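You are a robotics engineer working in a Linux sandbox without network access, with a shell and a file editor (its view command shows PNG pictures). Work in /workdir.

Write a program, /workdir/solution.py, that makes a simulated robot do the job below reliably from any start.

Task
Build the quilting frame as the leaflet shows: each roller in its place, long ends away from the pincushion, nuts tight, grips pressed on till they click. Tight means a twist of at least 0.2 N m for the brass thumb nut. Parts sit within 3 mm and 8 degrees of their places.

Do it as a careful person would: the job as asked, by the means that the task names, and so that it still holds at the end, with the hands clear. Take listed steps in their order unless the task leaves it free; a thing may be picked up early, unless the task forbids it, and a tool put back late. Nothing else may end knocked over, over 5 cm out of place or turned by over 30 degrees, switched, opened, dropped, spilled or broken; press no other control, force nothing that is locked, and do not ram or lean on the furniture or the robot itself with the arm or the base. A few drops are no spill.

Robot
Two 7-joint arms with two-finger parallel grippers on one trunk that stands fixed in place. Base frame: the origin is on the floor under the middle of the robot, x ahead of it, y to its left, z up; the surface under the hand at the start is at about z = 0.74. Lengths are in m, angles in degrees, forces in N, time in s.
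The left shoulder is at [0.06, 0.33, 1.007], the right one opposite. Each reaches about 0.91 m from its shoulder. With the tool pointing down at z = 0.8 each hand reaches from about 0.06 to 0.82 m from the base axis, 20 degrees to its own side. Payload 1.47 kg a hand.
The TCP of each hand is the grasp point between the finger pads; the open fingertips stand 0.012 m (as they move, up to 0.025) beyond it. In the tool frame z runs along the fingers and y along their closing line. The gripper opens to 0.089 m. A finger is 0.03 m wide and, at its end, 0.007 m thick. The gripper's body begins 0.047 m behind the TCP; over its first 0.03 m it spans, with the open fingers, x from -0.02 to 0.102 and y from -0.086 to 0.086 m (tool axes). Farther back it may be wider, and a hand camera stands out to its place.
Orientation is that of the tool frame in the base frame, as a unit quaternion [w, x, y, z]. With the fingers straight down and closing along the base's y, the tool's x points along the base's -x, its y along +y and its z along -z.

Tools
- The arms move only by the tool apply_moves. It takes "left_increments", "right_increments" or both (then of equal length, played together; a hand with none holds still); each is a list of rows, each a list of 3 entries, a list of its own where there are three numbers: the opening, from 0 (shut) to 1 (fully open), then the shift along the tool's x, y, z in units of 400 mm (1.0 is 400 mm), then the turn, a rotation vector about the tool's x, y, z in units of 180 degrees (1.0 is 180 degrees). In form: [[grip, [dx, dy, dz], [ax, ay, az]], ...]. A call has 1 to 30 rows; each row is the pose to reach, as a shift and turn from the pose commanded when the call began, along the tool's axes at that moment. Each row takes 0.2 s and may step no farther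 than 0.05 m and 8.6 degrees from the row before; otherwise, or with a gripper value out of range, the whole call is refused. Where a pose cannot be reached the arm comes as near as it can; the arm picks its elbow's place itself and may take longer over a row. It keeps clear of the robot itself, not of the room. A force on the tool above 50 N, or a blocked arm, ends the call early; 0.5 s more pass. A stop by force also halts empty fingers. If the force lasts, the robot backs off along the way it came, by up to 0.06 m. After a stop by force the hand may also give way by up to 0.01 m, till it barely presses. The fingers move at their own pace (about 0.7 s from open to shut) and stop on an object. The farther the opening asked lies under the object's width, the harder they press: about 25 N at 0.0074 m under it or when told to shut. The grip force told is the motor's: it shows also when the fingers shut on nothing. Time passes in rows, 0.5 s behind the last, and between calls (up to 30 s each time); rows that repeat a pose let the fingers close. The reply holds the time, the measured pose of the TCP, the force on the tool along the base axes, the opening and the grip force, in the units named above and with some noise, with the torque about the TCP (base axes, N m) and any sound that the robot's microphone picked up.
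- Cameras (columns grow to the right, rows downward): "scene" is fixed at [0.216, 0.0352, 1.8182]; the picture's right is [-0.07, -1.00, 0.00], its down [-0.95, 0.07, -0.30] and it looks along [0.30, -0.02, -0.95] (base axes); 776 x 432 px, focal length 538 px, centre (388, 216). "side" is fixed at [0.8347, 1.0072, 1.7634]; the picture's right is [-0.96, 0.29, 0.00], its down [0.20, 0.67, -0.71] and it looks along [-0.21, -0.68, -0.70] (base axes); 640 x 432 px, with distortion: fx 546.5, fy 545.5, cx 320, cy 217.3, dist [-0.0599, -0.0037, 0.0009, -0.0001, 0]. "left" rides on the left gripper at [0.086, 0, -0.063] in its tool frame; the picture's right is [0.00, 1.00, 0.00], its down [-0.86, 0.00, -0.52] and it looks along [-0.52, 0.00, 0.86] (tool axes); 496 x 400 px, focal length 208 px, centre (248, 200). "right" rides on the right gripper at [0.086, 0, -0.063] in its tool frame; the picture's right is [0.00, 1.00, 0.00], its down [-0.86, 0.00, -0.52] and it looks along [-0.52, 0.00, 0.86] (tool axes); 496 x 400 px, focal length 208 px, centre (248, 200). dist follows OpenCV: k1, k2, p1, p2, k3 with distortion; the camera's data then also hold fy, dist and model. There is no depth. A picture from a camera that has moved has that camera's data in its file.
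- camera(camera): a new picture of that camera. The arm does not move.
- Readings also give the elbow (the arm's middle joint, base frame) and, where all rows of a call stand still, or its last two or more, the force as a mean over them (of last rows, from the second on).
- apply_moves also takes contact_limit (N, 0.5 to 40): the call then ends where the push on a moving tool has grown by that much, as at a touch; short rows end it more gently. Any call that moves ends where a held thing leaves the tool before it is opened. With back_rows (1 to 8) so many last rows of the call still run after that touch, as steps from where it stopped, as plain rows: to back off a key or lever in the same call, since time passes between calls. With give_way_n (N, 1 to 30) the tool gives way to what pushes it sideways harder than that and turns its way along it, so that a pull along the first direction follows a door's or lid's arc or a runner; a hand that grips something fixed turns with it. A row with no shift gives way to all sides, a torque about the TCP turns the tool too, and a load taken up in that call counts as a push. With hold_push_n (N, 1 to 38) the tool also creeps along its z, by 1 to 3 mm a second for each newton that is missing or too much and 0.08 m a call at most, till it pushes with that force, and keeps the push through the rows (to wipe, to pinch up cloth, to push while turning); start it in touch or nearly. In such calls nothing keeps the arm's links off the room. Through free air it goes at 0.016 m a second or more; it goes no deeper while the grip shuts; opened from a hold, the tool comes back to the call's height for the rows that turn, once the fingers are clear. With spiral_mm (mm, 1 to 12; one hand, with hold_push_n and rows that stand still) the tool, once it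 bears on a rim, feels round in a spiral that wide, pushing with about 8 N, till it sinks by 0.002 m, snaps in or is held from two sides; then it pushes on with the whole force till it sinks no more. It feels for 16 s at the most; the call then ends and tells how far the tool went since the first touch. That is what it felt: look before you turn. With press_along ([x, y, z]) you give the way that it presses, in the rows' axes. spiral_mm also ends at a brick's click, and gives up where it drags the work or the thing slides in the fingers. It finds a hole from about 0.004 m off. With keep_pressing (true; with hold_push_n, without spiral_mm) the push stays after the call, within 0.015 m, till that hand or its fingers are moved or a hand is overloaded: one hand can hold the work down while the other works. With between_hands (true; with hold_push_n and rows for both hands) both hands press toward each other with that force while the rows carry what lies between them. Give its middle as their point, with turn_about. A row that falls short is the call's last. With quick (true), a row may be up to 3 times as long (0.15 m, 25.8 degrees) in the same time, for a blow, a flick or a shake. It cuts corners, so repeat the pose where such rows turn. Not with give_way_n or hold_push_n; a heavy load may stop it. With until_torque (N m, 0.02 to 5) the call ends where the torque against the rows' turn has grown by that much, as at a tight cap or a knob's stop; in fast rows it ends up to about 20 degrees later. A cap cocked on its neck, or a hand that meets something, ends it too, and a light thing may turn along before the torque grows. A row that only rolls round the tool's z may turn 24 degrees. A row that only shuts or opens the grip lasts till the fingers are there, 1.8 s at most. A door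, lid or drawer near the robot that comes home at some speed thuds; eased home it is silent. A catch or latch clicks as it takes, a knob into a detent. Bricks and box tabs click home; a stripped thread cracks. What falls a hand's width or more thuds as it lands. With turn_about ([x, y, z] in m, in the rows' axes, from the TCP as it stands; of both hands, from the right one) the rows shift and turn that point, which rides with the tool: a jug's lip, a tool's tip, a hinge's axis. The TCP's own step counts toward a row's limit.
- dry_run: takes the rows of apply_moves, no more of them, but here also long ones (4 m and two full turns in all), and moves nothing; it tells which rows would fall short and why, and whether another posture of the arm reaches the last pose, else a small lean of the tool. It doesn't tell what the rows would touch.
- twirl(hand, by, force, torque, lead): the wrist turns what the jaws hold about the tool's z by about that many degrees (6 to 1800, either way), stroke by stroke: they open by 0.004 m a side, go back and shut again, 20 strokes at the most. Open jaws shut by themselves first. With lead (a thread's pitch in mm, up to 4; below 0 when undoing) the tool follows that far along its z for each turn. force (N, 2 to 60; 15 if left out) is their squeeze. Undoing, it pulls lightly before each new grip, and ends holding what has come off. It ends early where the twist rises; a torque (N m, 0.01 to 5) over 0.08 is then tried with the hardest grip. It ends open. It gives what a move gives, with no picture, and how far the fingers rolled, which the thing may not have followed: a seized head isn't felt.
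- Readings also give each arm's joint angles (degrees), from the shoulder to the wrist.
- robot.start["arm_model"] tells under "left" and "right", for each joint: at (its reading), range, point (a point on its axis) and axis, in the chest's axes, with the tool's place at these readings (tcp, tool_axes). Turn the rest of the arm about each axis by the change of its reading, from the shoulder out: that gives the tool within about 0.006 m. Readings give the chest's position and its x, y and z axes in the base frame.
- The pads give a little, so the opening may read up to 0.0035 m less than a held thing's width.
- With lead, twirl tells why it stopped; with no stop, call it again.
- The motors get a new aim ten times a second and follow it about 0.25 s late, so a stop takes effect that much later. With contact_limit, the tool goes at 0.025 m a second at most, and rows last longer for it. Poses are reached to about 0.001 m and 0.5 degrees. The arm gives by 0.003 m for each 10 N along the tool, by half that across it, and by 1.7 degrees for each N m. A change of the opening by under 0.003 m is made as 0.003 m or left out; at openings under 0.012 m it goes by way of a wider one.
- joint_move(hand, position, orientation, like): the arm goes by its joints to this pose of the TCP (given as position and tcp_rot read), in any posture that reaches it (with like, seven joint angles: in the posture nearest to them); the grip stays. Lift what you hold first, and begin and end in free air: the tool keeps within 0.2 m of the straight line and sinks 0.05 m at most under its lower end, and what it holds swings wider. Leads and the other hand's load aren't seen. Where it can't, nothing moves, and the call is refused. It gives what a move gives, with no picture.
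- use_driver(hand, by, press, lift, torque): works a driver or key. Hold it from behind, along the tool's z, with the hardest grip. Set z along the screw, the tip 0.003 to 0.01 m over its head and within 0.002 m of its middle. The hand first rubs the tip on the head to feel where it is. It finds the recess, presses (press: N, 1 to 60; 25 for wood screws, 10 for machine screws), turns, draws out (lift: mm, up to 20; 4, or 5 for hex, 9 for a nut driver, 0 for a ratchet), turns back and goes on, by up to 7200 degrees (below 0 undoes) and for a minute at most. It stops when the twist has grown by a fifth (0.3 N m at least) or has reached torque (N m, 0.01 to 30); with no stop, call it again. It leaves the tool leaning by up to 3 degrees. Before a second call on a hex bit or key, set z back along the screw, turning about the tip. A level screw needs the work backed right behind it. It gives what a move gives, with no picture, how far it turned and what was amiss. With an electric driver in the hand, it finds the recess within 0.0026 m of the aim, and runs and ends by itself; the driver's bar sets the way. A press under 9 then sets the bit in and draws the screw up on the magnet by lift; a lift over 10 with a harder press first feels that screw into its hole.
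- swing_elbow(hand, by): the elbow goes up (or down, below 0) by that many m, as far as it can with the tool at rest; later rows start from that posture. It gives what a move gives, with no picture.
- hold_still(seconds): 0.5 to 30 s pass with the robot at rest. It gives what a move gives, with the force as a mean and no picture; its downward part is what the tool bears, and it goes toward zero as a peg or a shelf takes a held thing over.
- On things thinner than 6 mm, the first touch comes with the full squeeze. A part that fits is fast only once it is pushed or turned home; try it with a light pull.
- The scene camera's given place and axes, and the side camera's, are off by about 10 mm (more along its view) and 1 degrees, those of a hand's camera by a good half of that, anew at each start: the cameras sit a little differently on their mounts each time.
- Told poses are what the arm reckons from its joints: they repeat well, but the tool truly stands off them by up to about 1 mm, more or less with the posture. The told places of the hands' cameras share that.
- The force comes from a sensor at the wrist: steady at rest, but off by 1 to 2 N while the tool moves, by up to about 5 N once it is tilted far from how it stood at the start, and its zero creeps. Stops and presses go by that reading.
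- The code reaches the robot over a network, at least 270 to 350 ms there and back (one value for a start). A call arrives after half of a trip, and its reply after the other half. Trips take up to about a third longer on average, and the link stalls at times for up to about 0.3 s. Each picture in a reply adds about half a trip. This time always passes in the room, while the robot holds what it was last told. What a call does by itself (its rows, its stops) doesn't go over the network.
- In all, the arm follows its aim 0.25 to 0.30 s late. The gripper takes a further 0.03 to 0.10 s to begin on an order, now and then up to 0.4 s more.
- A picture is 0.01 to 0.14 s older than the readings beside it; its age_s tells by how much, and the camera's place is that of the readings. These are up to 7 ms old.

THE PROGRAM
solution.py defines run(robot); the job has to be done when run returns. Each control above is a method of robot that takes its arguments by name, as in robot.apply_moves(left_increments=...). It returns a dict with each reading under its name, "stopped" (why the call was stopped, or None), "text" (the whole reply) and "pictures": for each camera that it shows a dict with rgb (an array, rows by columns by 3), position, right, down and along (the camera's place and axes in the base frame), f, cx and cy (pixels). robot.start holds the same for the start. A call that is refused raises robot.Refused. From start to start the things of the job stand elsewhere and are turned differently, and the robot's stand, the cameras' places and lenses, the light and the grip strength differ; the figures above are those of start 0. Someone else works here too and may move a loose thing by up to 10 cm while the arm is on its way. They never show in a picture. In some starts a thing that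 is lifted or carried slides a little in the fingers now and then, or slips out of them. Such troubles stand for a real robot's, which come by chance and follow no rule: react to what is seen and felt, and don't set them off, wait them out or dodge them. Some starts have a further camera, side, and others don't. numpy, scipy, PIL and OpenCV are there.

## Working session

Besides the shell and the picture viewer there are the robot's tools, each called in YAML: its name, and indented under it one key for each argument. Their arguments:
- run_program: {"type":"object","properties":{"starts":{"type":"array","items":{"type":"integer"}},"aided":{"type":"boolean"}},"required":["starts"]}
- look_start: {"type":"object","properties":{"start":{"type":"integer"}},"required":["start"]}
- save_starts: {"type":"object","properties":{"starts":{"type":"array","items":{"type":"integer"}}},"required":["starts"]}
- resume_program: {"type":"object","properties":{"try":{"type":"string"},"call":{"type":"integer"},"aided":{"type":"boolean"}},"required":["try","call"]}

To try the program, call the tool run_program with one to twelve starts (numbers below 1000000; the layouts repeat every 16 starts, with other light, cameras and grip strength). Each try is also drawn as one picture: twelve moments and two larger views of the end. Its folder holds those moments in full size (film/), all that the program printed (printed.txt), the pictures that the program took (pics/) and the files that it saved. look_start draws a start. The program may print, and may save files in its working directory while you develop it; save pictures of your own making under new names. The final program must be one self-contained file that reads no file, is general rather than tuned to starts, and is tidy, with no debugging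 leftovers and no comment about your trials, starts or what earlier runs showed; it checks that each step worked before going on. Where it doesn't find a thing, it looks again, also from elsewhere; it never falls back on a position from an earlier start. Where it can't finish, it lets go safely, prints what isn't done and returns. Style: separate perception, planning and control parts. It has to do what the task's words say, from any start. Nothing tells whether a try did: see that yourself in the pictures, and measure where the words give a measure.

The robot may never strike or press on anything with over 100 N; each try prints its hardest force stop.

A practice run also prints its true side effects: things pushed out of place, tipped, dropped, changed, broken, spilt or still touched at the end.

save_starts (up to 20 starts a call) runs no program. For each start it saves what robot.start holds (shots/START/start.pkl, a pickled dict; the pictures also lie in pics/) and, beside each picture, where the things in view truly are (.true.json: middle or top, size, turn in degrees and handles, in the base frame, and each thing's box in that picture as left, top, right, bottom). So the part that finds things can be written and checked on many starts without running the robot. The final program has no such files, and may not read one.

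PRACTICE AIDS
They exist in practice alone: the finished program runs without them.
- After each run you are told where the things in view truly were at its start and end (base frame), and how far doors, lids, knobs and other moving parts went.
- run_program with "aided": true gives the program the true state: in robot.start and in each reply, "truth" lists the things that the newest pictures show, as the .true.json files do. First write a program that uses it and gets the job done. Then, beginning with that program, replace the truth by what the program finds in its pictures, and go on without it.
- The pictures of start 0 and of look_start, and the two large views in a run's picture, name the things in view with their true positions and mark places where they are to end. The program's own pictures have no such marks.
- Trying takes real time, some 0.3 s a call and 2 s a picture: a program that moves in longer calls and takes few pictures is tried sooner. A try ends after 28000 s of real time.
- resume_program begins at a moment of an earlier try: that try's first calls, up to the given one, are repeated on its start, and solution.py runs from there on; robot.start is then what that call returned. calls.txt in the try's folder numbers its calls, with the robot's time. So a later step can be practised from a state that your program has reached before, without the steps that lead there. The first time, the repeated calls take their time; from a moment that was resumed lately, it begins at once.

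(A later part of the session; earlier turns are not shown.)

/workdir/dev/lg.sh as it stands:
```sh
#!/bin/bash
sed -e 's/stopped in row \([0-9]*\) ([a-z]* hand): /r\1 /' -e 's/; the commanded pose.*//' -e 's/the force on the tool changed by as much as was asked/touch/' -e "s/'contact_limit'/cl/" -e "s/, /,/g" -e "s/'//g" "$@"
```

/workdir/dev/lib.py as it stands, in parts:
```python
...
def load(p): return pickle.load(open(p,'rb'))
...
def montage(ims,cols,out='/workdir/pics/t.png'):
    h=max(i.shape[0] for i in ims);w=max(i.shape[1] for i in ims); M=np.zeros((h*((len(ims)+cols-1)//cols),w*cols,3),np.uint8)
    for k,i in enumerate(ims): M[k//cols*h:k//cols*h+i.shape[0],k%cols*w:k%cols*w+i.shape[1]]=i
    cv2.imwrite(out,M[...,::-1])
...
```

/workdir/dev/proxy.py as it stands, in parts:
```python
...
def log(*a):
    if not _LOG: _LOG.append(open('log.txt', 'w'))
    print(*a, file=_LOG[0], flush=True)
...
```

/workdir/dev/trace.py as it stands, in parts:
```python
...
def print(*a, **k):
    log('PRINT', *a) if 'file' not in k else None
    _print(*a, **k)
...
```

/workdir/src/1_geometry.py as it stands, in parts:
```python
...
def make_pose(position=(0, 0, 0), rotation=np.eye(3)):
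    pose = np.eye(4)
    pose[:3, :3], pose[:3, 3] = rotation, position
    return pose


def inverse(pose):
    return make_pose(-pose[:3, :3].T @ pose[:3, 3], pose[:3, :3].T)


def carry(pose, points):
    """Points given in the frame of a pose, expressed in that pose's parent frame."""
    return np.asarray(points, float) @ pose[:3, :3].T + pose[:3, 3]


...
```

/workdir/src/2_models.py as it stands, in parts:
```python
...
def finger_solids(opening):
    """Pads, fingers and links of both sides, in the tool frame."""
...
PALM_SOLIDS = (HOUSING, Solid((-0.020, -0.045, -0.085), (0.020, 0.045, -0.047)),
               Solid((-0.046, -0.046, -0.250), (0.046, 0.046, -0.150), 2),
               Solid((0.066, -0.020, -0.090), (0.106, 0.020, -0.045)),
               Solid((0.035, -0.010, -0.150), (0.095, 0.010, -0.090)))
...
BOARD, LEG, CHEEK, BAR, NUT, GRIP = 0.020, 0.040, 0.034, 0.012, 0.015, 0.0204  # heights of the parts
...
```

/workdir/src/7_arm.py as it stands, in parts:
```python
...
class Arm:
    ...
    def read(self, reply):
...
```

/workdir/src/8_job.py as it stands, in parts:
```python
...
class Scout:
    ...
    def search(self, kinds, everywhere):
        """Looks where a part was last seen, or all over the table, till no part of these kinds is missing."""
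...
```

```bash
cd /workdir; cat > dev/t3.py <<'E'
exec(open('/workdir/dev/lib.py').read())
import json
out=[]
for s in (0,2):
  S=load(f'shots/{s}/start.pkl')
  for cam in ('side','scene'):
    if cam not in S['pictures']: continue
    P=S['pictures'][cam]; R=np.array([P['right'],P['down'],P['along']]); e=np.array(P['position']); im=cv2.resize(np.asarray(P['rgb']).astype(np.uint8),None,fx=5,fy=5,interpolation=cv2.INTER_CUBIC)
    tool=make_pose(S['left_position'],Rotation.from_quat(np.roll(S['left_tcp_rot'],-1)).as_matrix())
    def pr(p):
        q=(p-e)@R.T; return ((q[:,:2]/q[:,2:]*P['f']+(P['cx'],P['cy'])+0.5)*5).astype(int)
    raw=im.copy()
    for so in list(PALM_SOLIDS)+finger_solids(0.0888):
        cv2.polylines(im,[cv2.convexHull(pr(carry(tool,so.corners)).astype(np.int32))],True,(0,255,0),1,cv2.LINE_AA)
    c=pr(carry(tool,[(0,0,-0.08)]))[0]; out+=[x[max(0,c[1]-270):c[1]+270,max(0,c[0]-270):c[0]+270] for x in (raw,im)]
montage(out[:4],2)
E
python3 dev/t3.py
```

```text
(no output)
```

View /workdir/pics/t.png

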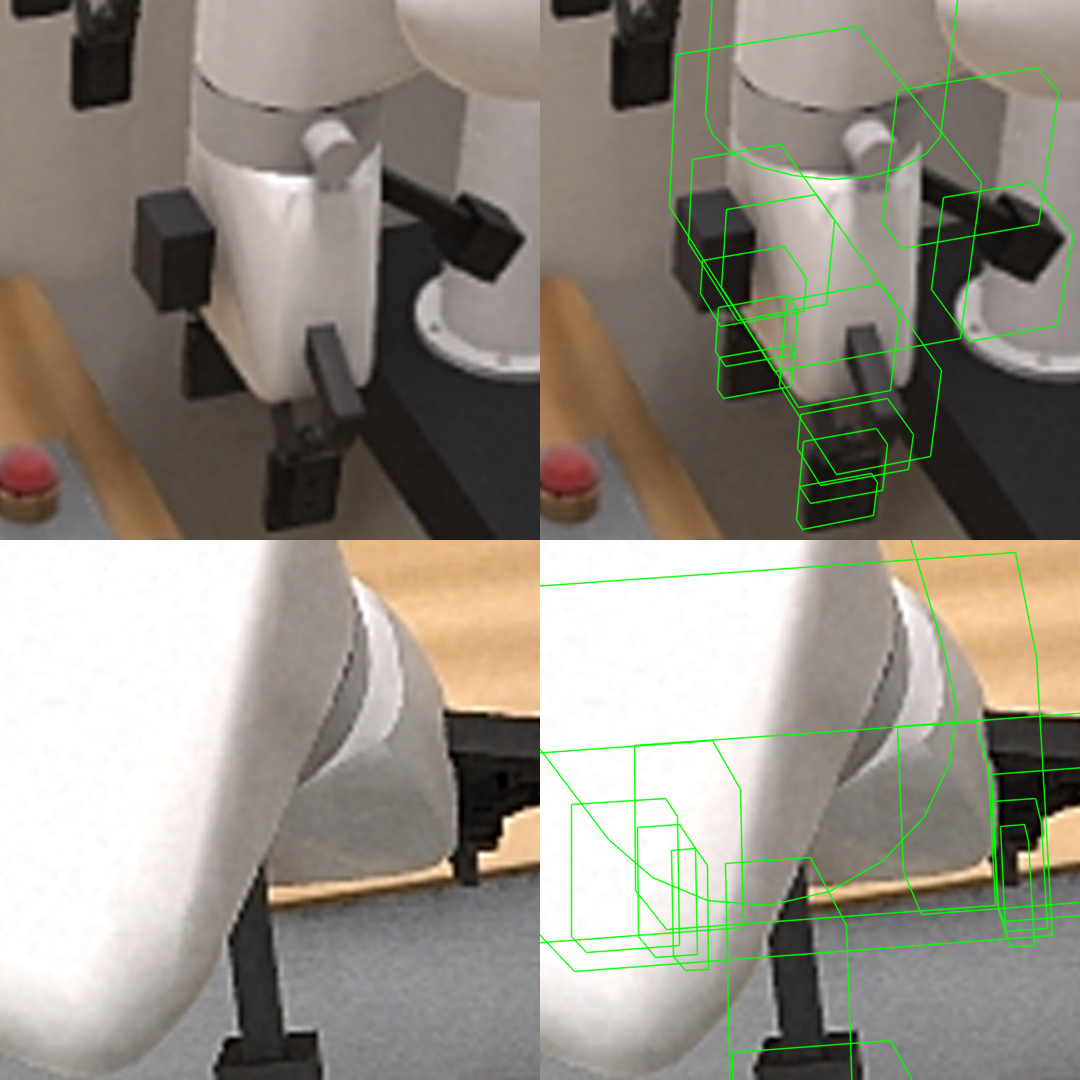

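```bash
cd /workdir; cat > dev/t3.py <<'E'
exec(open('/workdir/dev/lib.py').read())
S=load(f'shots/0/start.pkl'); P=S['pictures']['side']; R=np.array([P['right'],P['down'],P['along']]); e=np.array(P['position'])
tool=make_pose(S['left_position'],Rotation.from_quat(np.roll(S['left_tcp_rot'],-1)).as_matrix())
def pr(p):
    q=(p-e)@R.T; return ((q[:,:2]/q[:,2:]*P['f']+(P['cx'],P['cy'])+0.5)*5).astype(int)
c=pr(carry(tool,[(0,0,-0.08)]))[0]-270
for uv,y in (((162,311),.014),((208,303),.014),((160,238),.014),((213,228),.014),((135,197),-.014),((137,270),-.014),((187,192),-.014),((333,160),0.06),((333,160),0.07),((520,238),0.013),((480,282),0.013)):
    d=np.r_[((np.array(uv)+c)/5-0.5-(P['cx'],P['cy']))/P['f'],1]@R; o=carry(inverse(tool),e); d=tool[:3,:3].T@d
    print(uv,(o+d*(y-o[1])/d[1])*1000)
E
python3 dev/t3.py; awk '/^STROKES/{n++} n==3' runs/028_start200/log.txt | grep -v "camera" | dev/lg.sh | cut -c1-210 | sed -e 's/{until_torque: 0.22,quick: True}/UT/; s/{quick: True}//' | tail -32
```

```text
(162, 311) [-51.696  14.    -79.404]
(208, 303) [-32.123  14.    -79.362]
(160, 238) [ -54.335   14.    -113.71 ]
(213, 228) [ -32.318   14.    -114.167]
(135, 197) [ -54.894  -14.    -115.591]
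(137, 270) [-52.476 -14.    -81.208]
(187, 192) [ -32.85   -14.    -113.911]
(333, 160) [  -5.861   60.    -166.183]
(333, 160) [ -10.634   70.    -172.763]
(520, 238) [104.362  13.    -83.629]
(480, 282) [ 89.102  13.    -65.339]
  #537 t=1084.7 apply r 12 {quick: True,until_torque: 0.22} p=[634.7,-101.7,882.0] o=25.2 g=28.4 F=[1.0,-0.2,0.6] T=[0.1,0.04,-0.03]   
  #538 t=1088.8 apply r 11  p=[634.5,-101.4,883.8] o=35.1 g=0.0 F=[-0.2,-0.8,0.3] T=[0.13,0.0,0.0]   
  #539 t=1092.5 apply r 12 {quick: True,until_torque: 0.22} p=[634.7,-101.5,882.8] o=25.6 g=28.1 F=[0.3,-0.9,0.6] T=[0.15,0.09,0.01]   
  #540 t=1096.0 apply r 11  p=[634.8,-101.8,882.4] o=34.4 g=0.0 F=[0.7,-0.1,0.6] T=[0.03,0.14,-0.02]   
  #541 t=1099.7 apply r 12 {quick: True,until_torque: 0.22} p=[634.4,-100.9,882.2] o=25.6 g=28.1 F=[-0.3,-0.9,0.6] T=[0.1,0.17,-0.03]   
  #542 t=1103.0 apply r 11  p=[635.2,-101.7,882.7] o=35.6 g=0.1 F=[0.0,-0.8,0.1] T=[0.15,0.05,0.01]   
  #543 t=1106.5 apply r 12 {quick: True,until_torque: 0.22} p=[634.7,-101.1,882.3] o=25.2 g=27.6 F=[-0.2,-0.1,3.3] T=[0.1,0.07,0.02]   
  #544 t=1108.4 apply r 4  p=[635.2,-101.5,882.2] o=35.1 g=0.0 F=[0.2,-0.6,0.4] T=[0.11,0.06,0.0]   
  #546 t=1111.6 apply r 9  p=[634.6,-100.8,880.6] o=35.1 g=0.1 F=[0.5,-1.1,1.0] T=[0.18,0.1,0.0]   
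  #547 t=1112.8 apply r 2  p=[634.8,-100.7,880.7] o=35.1 g=0.1 F=[0.3,-1.0,0.7] T=[0.18,0.07,0.0]   
 NUT [634.7,-100.8,854.7]  TRUTH-mine [0.3,-0.2,0.8] tilt 0 yaw 31.0 
  #549 t=1116.7 apply r 12 {quick: True,until_torque: 0.22} p=[635.3,-101.5,880.5] o=26.0 g=28.1 F=[-0.6,-2.9,1.0] T=[0.19,-0.06,-0.01]   
  #550 t=1120.0 apply r 11  p=[635.0,-100.9,880.5] o=34.9 g=0.1 F=[0.4,-0.9,0.2] T=[0.15,0.08,0.0]   
  #551 t=1123.7 apply r 12 {quick: True,until_torque: 0.22} p=[635.7,-102.1,879.9] o=25.2 g=28.3 F=[2.8,-1.0,1.0] T=[0.09,0.0,0.02]   
  #552 t=1127.0 apply r 11  p=[635.0,-101.3,880.1] o=35.1 g=0.1 F=[0.1,-0.5,0.8] T=[0.1,0.04,-0.01]   
  #553 t=1130.5 apply r 12 {quick: True,until_torque: 0.22} p=[635.4,-101.6,879.7] o=25.6 g=28.1 F=[0.2,-2.4,0.5] T=[0.12,0.06,-0.03]   
  #554 t=1133.8 apply r 11  p=[634.4,-100.3,879.8] o=34.4 g=0.0 F=[0.2,-0.6,0.3] T=[0.11,0.08,-0.01]   
  #555 t=1137.2 apply r 12 {quick: True,until_torque: 0.22} p=[635.3,-101.5,879.0] o=25.6 g=28.7 F=[0.6,-2.5,0.6] T=[0.16,0.01,0.03]   
  #556 t=1139.1 apply r 4  p=[635.1,-100.8,878.8] o=35.6 g=0.1 F=[0.3,-0.7,0.4] T=[0.11,0.08,0.01]   
  #558 t=1142.4 apply r 9  p=[634.6,-101.2,878.8] o=35.6 g=0.1 F=[-0.2,-0.9,0.5] T=[0.14,0.01,0.01]   
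  #559 t=1143.7 apply r 2  p=[634.4,-101.1,878.7] o=35.6 g=0.1 F=[0.1,-1.0,0.3] T=[0.17,0.04,0.0]   
 NUT [634.8,-100.8,852.8]  TRUTH-mine [0.2,-0.2,0.7] tilt 0 yaw 80.0 
  #561 t=1147.0 apply r 12 {quick: True,until_torque: 0.22} p=[634.8,-101.4,878.5] o=25.2 g=27.5 F=[0.1,-0.9,1.1] T=[-0.02,0.01,0.01] STOP r10 the torque grew by the amount asked
  #562 t=1148.6 apply r 4  p=[634.7,-101.0,878.6] o=35.1 g=0.1 F=[0.2,-0.3,0.7] T=[0.05,0.06,0.01]   
  #564 t=1151.1 apply r 5  p=[634.8,-101.0,878.9] o=35.1 g=0.0 F=[0.0,-0.8,0.4] T=[0.13,0.04,-0.01]   
  #565 t=1152.4 apply r 2  p=[634.7,-100.7,879.4] o=35.1 g=0.1 F=[0.2,-0.9,0.6] T=[0.14,0.07,0.0]   
 NUT [634.8,-101.8,852.1]  TRUTH-mine [0.2,0.8,1.4] tilt 0 yaw -16.0 
  #567 t=1155.4 apply r 8  p=[635.4,-101.1,879.3] o=25.2 g=27.9 F=[0.0,1.9,2.1] T=[0.13,0.09,0.01]   
  #568 t=1157.5 apply r 5  p=[634.8,-101.8,878.3] o=35.1 g=0.1 F=[0.2,-0.5,0.6] T=[0.09,0.06,0.01]   
  #569 t=1159.7 apply r 6  p=[634.7,-101.9,908.1] o=35.1 g=0.1 F=[-0.3,-0.5,0.5] T=[0.08,-0.01,0.0]   
 TIGHT TRUTH-mine [0.2,0.8,1.4] tilt 0 yaw -86.0 
STATE 570
```

```bash
cd /workdir; cat > dev/tight.py <<'E'
import glob,re,sys,numpy as np
rows=[]
for f in sorted(glob.glob(f'runs/{sys.argv[1]}_start*/log.txt')):
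    L=[l for l in open(f) if 'camera' not in l]
    for i,l in enumerate(L):
        if l.startswith(' TIGHT'):
            T=lambda s: eval(re.search(r'T=(\[.*?\])',s).group(1))
            A=[x for x in L[max(0,i-14):i] if ' T=' in x]
            stop=[x for x in A if 'torque grew' in x]
            y=[re.search(r'yaw (-?[\d.]+)',x) for x in [x for x in L[i-8:i] if x.startswith(' NUT')][-1:]+[l]]
            near=abs(eval(re.search(r'mine (\[.*?\])',l).group(1))[0])<5 and abs(eval(re.search(r'mine (\[.*?\])',l).group(1))[1])<5 if 'mine' in l else False
            turn=(float(y[1].group(1))-float(y[0].group(1))+180)%360-180 if near and len(y)==2 and all(y) else None
            rows.append((round(T(A[-3])[2]-T(A[-2])[2],2),T(stop[-1])[2] if stop else None,turn,f[5:-8]))
rows.sort(key=lambda r:-r[0]); print(len(rows)); print(*rows[:14],sep='\n'); print(np.percentile([r[0] for r in rows],[0,10,50,90,100])); print(np.percentile([r[1] for r in rows if r[1] is not None],[0,10,50,90,100])); print(sorted(r[2] for r in rows if r[2] is not None)[:12])
E
python3 dev/tight.py "02[0168]"; awk '/^STROKES/{n++} n==2' runs/028_start200/log.txt | grep -v "camera" | dev/lg.sh | cut -c1-210 | tail -11
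```

```text
152
(0.43, -0.07, -34.0, '020_start40')
(0.36, -0.06, None, '021_start49')
(0.34, -0.06, -8.0, '020_start42')
(0.32, 0.01, None, '021_start54')
(0.32, -0.14, -16.0, '026_start177')
(0.3, 0.01, -5.0, '021_start50')
(0.3, -0.06, -20.0, '021_start59')
(0.29, -0.07, -9.0, '020_start38')
(0.29, 0.02, -9.0, '021_start60')
(0.29, -0.08, -17.0, '028_start209')
(0.28, -0.02, None, '026_start113')
(0.27, -0.17, -12.0, '020_start37')
(0.27, -0.31, -1.0, '026_start158')
(0.27, 0.0, -6.0, '028_start206')
[-0.08   0.011  0.14   0.26   0.43 ]
[-0.37  -0.21  -0.11  -0.011  0.07 ]
[-70.0, -34.0, -20.0, -20.0, -19.0, -18.0, -18.0, -17.0, -17.0, -17.0, -16.0, -16.0]
  #506 t=1030.8 apply l 11 {quick: True} p=[478.5,119.1,878.5] o=34.4 g=0.1 F=[-0.2,0.1,-0.1] T=[-0.02,-0.04,0.0]   
  #507 t=1034.6 apply l 12 {quick: True,until_torque: 0.22} p=[478.2,118.5,877.8] o=25.2 g=28.1 F=[-0.6,1.0,-0.3] T=[0.0,-0.03,-0.16] STOP r12 the torque grew by the amount asked
  #508 t=1036.2 apply l 4 {quick: True} p=[478.1,118.5,877.8] o=35.1 g=0.1 F=[-0.1,0.1,-0.3] T=[0.0,-0.04,0.0]   
  #510 t=1039.5 apply l 9 {quick: True} p=[477.1,117.3,878.3] o=35.1 g=0.1 F=[-0.2,0.1,-0.5] T=[-0.02,-0.03,-0.01]   
  #511 t=1040.8 apply l 2  p=[477.4,117.8,878.2] o=35.1 g=0.0 F=[-0.3,0.1,-0.5] T=[-0.01,-0.05,-0.02]   
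 NUT [477.8,118.7,851.5]  TRUTH-mine [0.2,-0.7,-0.0] tilt 0 yaw -33.0 
  #513 t=1043.8 apply l 8 {quick: True} p=[478.1,118.5,878.4] o=25.6 g=27.8 F=[-0.4,-2.5,0.8] T=[-0.02,-0.05,0.06]   
  #514 t=1046.0 apply l 5 {quick: True} p=[477.8,119.1,877.6] o=35.6 g=0.1 F=[-0.3,-0.1,-0.4] T=[0.0,-0.04,-0.01]   
  #515 t=1048.0 apply l 6  p=[477.4,119.0,907.7] o=35.6 g=0.1 F=[-0.3,0.0,-0.6] T=[0.0,-0.04,0.0]   
 TIGHT TRUTH-mine [0.2,-0.7,-0.0] tilt 0 yaw -36.0 
STATE 516
```

```bash
cd /workdir; grep -h "^EXP" runs/020_start80000*/log.txt | cut -c1-120; grep -h "torque grew" runs/02[168]*/log.txt | grep -o "in row [0-9]*" | sort | uniq -c | sort -k4n | tr '\n' ';'; for f in runs/02[168]*/log.txt; do awk '/^STROKES/{n=0} /torque grew/{n++} /^ TIGHT/{printf n}' $f; echo -n " "; done; grep -ho "g=2[0-9].[0-9]\|g=3[0-9].[0-9]" runs/02[168]*/log.txt | cut -c3-4 | sort | uniq -c | tr '\n' ';'
```

```text
EXP start  TRUTH-mine [-0.2, -1.2, -0.5] tilt 0 yaw -180.0
EXP 0.12 False 70  TRUTH-mine [-0.2, -1.2, -0.5] tilt 0 yaw 178.0
EXP 0.22 True 17  TRUTH-mine [-0.2, -1.2, -0.5] tilt 0 yaw 178.0
EXP 0.26 True 18  TRUTH-mine [-0.2, -1.2, -0.5] tilt 0 yaw 178.0
EXP 0.3 False 70  TRUTH-mine [-0.2, -1.2, -0.5] tilt 0 yaw 177.0
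EXP 0.36 False 70  TRUTH-mine [-1.2, -1.2, -0.5] tilt 0 yaw 177.0
EXP 0.5 False 70  TRUTH-mine [-1.2, -1.2, -0.5] tilt 0 yaw 177.0
EXP 2 False 70  TRUTH-mine [-1.2, -1.2, -0.5] tilt 0 yaw 177.0
EXP twirl 0.25  TRUTH-mine [-0.2, -1.2, -0.5] tilt 0 yaw 177.0
EXP twirl 0.4  TRUTH-mine [-0.2, -1.2, -0.5] tilt 0 yaw 175.0
EXP start  TRUTH-mine [-0.9, -0.5, -0.3] tilt 0 yaw -114.0
EXP 0.12 True 1  TRUTH-mine [-0.9, -0.5, -0.3] tilt 0 yaw -114.0
EXP 0.22 True 23  TRUTH-mine [-0.9, -0.5, -0.3] tilt 0 yaw -117.0
EXP 0.26 True 25  TRUTH-mine [-0.9, -0.5, -0.3] tilt 0 yaw -117.0
EXP 0.3 True 36  TRUTH-mine [-0.9, -0.5, -0.3] tilt 0 yaw -130.0
EXP 0.36 False 70  TRUTH-mine [-0.9, -0.5, -0.3] tilt 0 yaw -134.0
EXP 0.5 False 70  TRUTH-mine [-0.9, -0.5, -0.3] tilt 0 yaw -139.0
EXP 2 False 70  TRUTH-mine [-0.9, -0.5, -0.3] tilt 0 yaw -143.0
EXP twirl 0.25  TRUTH-mine [-0.9, -0.5, -0.3] tilt 0 yaw -144.0
EXP twirl 0.4  TRUTH-mine [-0.9, -0.5, -0.3] tilt 0 yaw -144.0
     33 in row 5;     26 in row 6;      3 in row 7;      4 in row 8;      4 in row 10;      1 in row 11;     65 in row 12;      1 in row 14;1111 1111 1111 1111 1111 1111 1111 1111 1111 1111 1111 1111 1111 1111 1111 1111  1111 1111 1111 1111 1111  1111 1111 1111 1111 1111 1111 1111 1111 1111 1111 1111 1111 1111      63 20;    239 21;    570 22;    475 23;    245 24;    307 25;    522 26;   4397 27;   3069 28;      2 29;
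```

```bash
cd /workdir && wc -l src/*.py && cat src/2_models.py
```

```text
   257 src/1_geometry.py
   214 src/2_models.py
   206 src/3_perception.py
   450 src/4_detection.py
    94 src/5_kinematics.py
   579 src/6_planning.py
   182 src/7_arm.py
   621 src/8_job.py
  2603 total


# ======================================================================================
# Models of the hand and of the parts
# ======================================================================================

FULL_OPENING = 0.0888
DESIGN_MOUNT = make_pose((0.086, 0, -0.063), turn(Y, -31.12) @ turn(Z, 90))
# Straight stretches of the outline of one open finger, in mm in the tool frame.
FINGER_LINES = (((-12.46, 43.54, -23), (-12.46, 43.54, 6)), ((-9, 43.86, 10.06), (10.5, 43.86, 10.06)),
                ((16.07, 47, 9.66), (16.07, 50.3, 9.66)), ((17.27, 50.14, 8.5), (17.27, 50.14, -3.5)),
                ((10.11, 56.46, -8), (10.11, 56.46, -24)))


def tip_length(opening):
    """How far the fingertips stand beyond the TCP: they swing on parallel links."""
    return np.sqrt(0.055 ** 2 - (opening / 2 - 0.009) ** 2) - 0.031


def finger_solids(opening):
    """Pads, fingers and links of both sides, in the tool frame."""
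    y, z = opening / 2, tip_length(opening)
    one_side = (((-0.016, y, z - 0.017), (0.016, y + 0.007, z)),
                ((-0.016, y, z - 0.040), (0.016, y + 0.012, z - 0.017)),
                ((-0.019, y + 0.001, z - 0.055), (0.019, y + 0.027, z - 0.038)),
                ((-0.020, max(0.012, y - 0.02), -0.085), (0.020, max(0.062, y + 0.042), z - 0.055)))
    return [Solid(np.multiply(low, (1, s, 1)), np.multiply(high, (1, s, 1))) for low, high in one_side for s in (1, -1)]


HOUSING = Solid((-0.039, -0.062, -0.150), (0.039, 0.062, -0.080))
PALM_SOLIDS = (HOUSING, Solid((-0.020, -0.045, -0.085), (0.020, 0.045, -0.047)),
               Solid((-0.046, -0.046, -0.250), (0.046, 0.046, -0.150), 2),
               Solid((0.066, -0.020, -0.090), (0.106, 0.020, -0.045)),
               Solid((0.035, -0.010, -0.150), (0.095, 0.010, -0.090)))

TABLE, MAT = 0.740, 0.746  # heights of the two surfaces that loose parts lie on
BOARD, LEG, CHEEK, BAR, NUT, GRIP = 0.020, 0.040, 0.034, 0.012, 0.015, 0.0204  # heights of the parts
STUD_TOP = 0.122
NUT_START = 0.005  # how high over its seat a nut meets the thread
# The base's frame: its origin is under the board's middle, and x points away from the ring.
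STUD_X, STUD_Y = (-0.080, 0.140), 0.0782
RING_X = -0.130
NOTCH_PITCH, NOTCH = 0.046, 0.012
AXLE_Z = BOARD + LEG + CHEEK - NOTCH + 0.005
SHORT_END, LONG_END = 0.1225, 0.1365  # from the middle of a roller's body
ROLLER_X, GRIP_SOCKET, RACK_LIFT = 0.030, 0.0115, 0.008
MAT_HALF = np.array([0.163, 0.418])
BOARD_HALF = np.array([0.160, 0.095])


def base_shape():
    shape = Shape(0.003).block(*BOARD_HALF, BOARD - 0.002)
    # The board's lower edges merge with its shadow.
    shape.edges = shape.edges[shape.edges[:, 0, 2] > 0.001]
    for x, y in itertools.product(STUD_X, (STUD_Y, -STUD_Y)):
        shape.rod(np.array([x, y, 0]), 2, BOARD, STUD_TOP, 0.0028, (False, False))
    return shape.circle(np.array([RING_X, 0, BOARD + 0.0023]), 0.0252, Z)


def cheek_shape():
    ends = [0.0925] + [x + d for x in (NOTCH_PITCH, 0, -NOTCH_PITCH) for d in (NOTCH / 2, -NOTCH / 2)] + [-0.0925]
    teeth = list(zip(ends[::2], ends[1::2]))
    top = [p for a, b in teeth for p in ((a, CHEEK - NOTCH), (a, CHEEK), (b, CHEEK), (b, CHEEK - NOTCH))]
    shape = Shape().prism([(-0.0925, 0), (0.0925, 0)] + top[1:-1], 0.010)
    shape.solids = [Solid((-0.0925, -0.010, 0), (0.0925, 0.010, CHEEK - NOTCH))]
    shape.solids += [Solid((a, -0.010, 0), (b, 0.010, CHEEK)) for a, b in teeth]
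    return bored(shape, (STUD_Y, -STUD_Y), CHEEK, 0.0035)


def bored(shape, places, height, radius):
    for x in places:
        shape.circle(x * X + height * Z, radius, Z, hole=True).circle(x * X, radius, -Z, hole=True)
    return shape


def roller_shape():
    shape = Shape(0.003).rod(ORIGIN, 0, -0.089, 0.089, 0.013)
    shape.rod(ORIGIN, 0, -0.0987, -0.089, 0.012, (True, False)).rod(ORIGIN, 0, 0.089, 0.0987, 0.012, (False, True))
    return shape.rod(ORIGIN, 0, -SHORT_END, -0.0987, 0.005, (True, False)).rod(ORIGIN, 0, 0.0987, LONG_END, 0.005, (False, True))


def nut_shape():
    shape = Shape(0.0012).rod(ORIGIN, 2, 0.005, NUT, 0.0125).rod(ORIGIN, 2, 0, 0.005, 0.008, (True, False))
    return bored(shape, [0], NUT, 0.0034)


def grip_shape():
    return Shape(0.0015).rod(ORIGIN, 2, 0, 0.0172, 0.0156).rod(ORIGIN, 2, 0.0172, GRIP, 0.0134, (False, True))


def rack_shape():
    shape = Shape()
    shape.solids = [Solid((x - 0.008, -0.090, -0.021), (x + 0.008, 0.090, 0)) for x in (-0.060, 0.060)]
    return shape


@dataclass(frozen=True, eq=False)
class Rest:
    """A way for a part to lie."""
    rotation: np.ndarray
    period: float = 360  # the turn about the vertical after which it looks the same; 0 for any turn
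    handicap: float = 0.0  # by how much it has to fit a picture better than the usual way
    lift: float = 0.0  # how high over the ground something holds it
    at_step: bool = False  # only where the ground has a step
    mark: Shape = None  # an edge that has to show
    roll: float = 0  # by how much a long part has fallen over
    propped: bool = False  # on something else, and so askew


@dataclass(frozen=True, eq=False)
class Kind:
    """A kind of part. Its z axis is up as it stands, and the jaws close on it along its y axis."""
    name: str
    count: int
    shape: Shape
    colour: str
    width: float
    bite: float  # the height of the point between the pads
    depth: float  # how far the fingertips should pass that point
    rests: tuple
    long: bool = False  # long along x; the others are round about z
    coloured: slice = field(default_factory=lambda: slice(None))  # which solids have the colour
    fallen: tuple = None  # of a long part that has fallen over: its upright kind, and that kind's frame in this one

    @property
    def upright(self):
        return self.fallen[0] if self.fallen else self

    def middle(self):
        corners = np.concatenate([solid.corners for solid in self.shape.solids[self.coloured]])
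        return (corners.min(0) + corners.max(0)) / 2


@functools.lru_cache(maxsize=None)
def fallen_over(kind, roll):
    """A long part on its side or its back counts as a kind of its own, whose z axis is up again."""
    if not roll:
        return kind
    _, width, height = np.ptp(kind.shape.corners() @ turn(X, roll).T, axis=0)
    frame = make_pose(height / 2 * Z - turn(X, roll) @ kind.middle, turn(X, roll))
    return replace(kind, shape=Shape().include(kind.shape, frame), width=width, bite=0.55 * height, depth=0.007,
                   rests=(Rest(np.eye(3)),), fallen=(kind, frame))


def propped_rests(kind):
    """The ways for a long part to lie across something."""
    return [Rest(turn(Y, slope), 360, rest.handicap + 0.05, lift, roll=rest.roll, propped=True)
            for rest in kind.rests if not rest.lift and rest.roll < 180
            for slope, lift in itertools.product((0, 8, -8, 16, -16), (0, 0.02))]


STANDING, FLAT = Rest(np.eye(3), 0), Rest(np.eye(3), 180)
SOCKET = Shape(0.001).circle(ORIGIN, 0.005, -Z, hole=True)
BASE, RACK = base_shape(), rack_shape()
RING = Solid((RING_X - 0.026, -0.026, BOARD), (RING_X + 0.026, 0.026, BOARD + 0.005), 2)
LEGS = Kind("leg", 4, bored(Shape(0.0012).rod(ORIGIN, 2, 0, LEG, 0.0108), [0], LEG, 0.0036), "walnut",
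            0.0216, 0.029, 0.008, (STANDING, Rest(turn(Y, 90), 180, 0.03)))
CHEEKS = Kind("cheek", 2, cheek_shape(), "beech", 0.020, 0.018, 0.009,
              (FLAT, Rest(np.eye(3), 360, 0.04, roll=90), Rest(np.eye(3), 180, 0.10, roll=180)), long=True)
ROLLERS = tuple(Kind(f"{colour} roller", 1, roller_shape(), colour, 0.026, 0.0, 0.007,
                     (Rest(np.eye(3), lift=RACK_LIFT), Rest(np.eye(3), 360, 0.04)), long=True, coloured=slice(1))
                for colour in ("blue", "white", "green"))
BARS = Kind("bar", 2, bored(Shape().block(0.0925, 0.010, BAR), (STUD_Y, -STUD_Y), BAR, 0.0035), "walnut",
            0.020, 0.008, 0.005, (FLAT, Rest(np.eye(3), 180, 0.05, roll=90)), long=True)
NUTS = Kind("nut", 4, nut_shape(), "brass", 0.0256, 0.010, 0.007,
            (STANDING, Rest(turn(Y, 90), 360, 0.04), Rest(turn(Y, 180), 0, 0.04), Rest(turn(Y, 44), 360, 0.04),
             Rest(turn(Y, 22), 360, 0.06, at_step=True)))
GRIPS = Kind("grip", 3, grip_shape(), "black", 0.0316, 0.013, 0.006,
             (STANDING, Rest(turn(Y, 90), 360, 0.08), Rest(turn(Y, 180), 0, -0.08, mark=SOCKET)))
PINCUSHION = Kind("pincushion", 1, Shape(0.0015).rod(ORIGIN, 2, 0, 0.0187, 0.020).ball(0.024 * Z, 0.019, 0.014), "red",
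                  0.040, 0.014, 0.006, (STANDING, Rest(turn(Y, 90), 360, 0.08)), coloured=slice(1, None))
KINDS = ROLLERS + (CHEEKS, BARS, PINCUSHION, LEGS, NUTS, GRIPS)


@dataclass(frozen=True, eq=False)
class Seat:
    """The place of a part on the frame. The part goes on against its own z axis."""
    kind: Kind
    pose: np.ndarray  # in the base's frame
    entry: float  # how far short of its place the part first meets the frame
    drop: float  # how far short of its place it may be let go
    landmark: Shape  # what to aim by, in the base's frame


def studs_shape(places, above):
    shape = Shape(0.001)
    for x, y in places:
        if above < 0.095:
            shape.rod(np.array([x, y, 0]), 2, above, 0.099, 0.0025, (False, False), 0.003)
        shape.rod(np.array([x, y, 0]), 2, max(above, 0.101), STUD_TOP - 0.001, 0.003, (False, True))
    return shape


def leaflet_steps():
    """The seats of the parts, step by step as the leaflet shows them."""
    studs = list(itertools.product(STUD_X, (STUD_Y, -STUD_Y)))
    cheek_z, bar_z, nut_z = np.cumsum([BOARD + LEG, CHEEK, BAR])

    def on_stud(kind, z, drop):
        return [Seat(kind, make_pose((x, y, z)), STUD_TOP - z, drop, studs_shape([(x, y)], max(z, 0.07))) for x, y in studs]

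    def on_two_studs(kind, z, drop):
        return [Seat(kind, make_pose((x, 0, z), turn(Z, 90)), STUD_TOP - z, drop, studs_shape([(x, STUD_Y), (x, -STUD_Y)], max(z, 0.07)))
                for x in STUD_X]

    cheeks = on_two_studs(CHEEKS, cheek_z, 0.003)
    notches = Shape().include(CHEEKS.shape, cheeks[0].pose).include(CHEEKS.shape, cheeks[1].pose)
    rollers = [Seat(kind, make_pose((ROLLER_X, y, AXLE_Z)), 0.019, 0.003, notches) for kind, y in zip(ROLLERS, (NOTCH_PITCH, 0, -NOTCH_PITCH))]
    grips = [Seat(GRIPS, roller.pose @ make_pose((LONG_END - GRIP_SOCKET, 0, 0), turn(Y, 90)), GRIP_SOCKET, 0.0,
                  Shape(0.0008).rod(roller.pose[:3, 3], 0, 0.121, LONG_END, 0.005, (False, True))) for roller in rollers]
    ring = Shape(0.002).circle(np.array([RING_X, 0, BOARD + 0.0023]), 0.0252, Z)
    pincushion = Seat(PINCUSHION, make_pose((RING_X, 0, BOARD)), 0.005, 0.002, ring)
    return [on_stud(LEGS, BOARD, 0.016), cheeks, rollers, on_two_studs(BARS, bar_z, 0.007), on_stud(NUTS, nut_z, 0.007), grips, [pincushion]]
```

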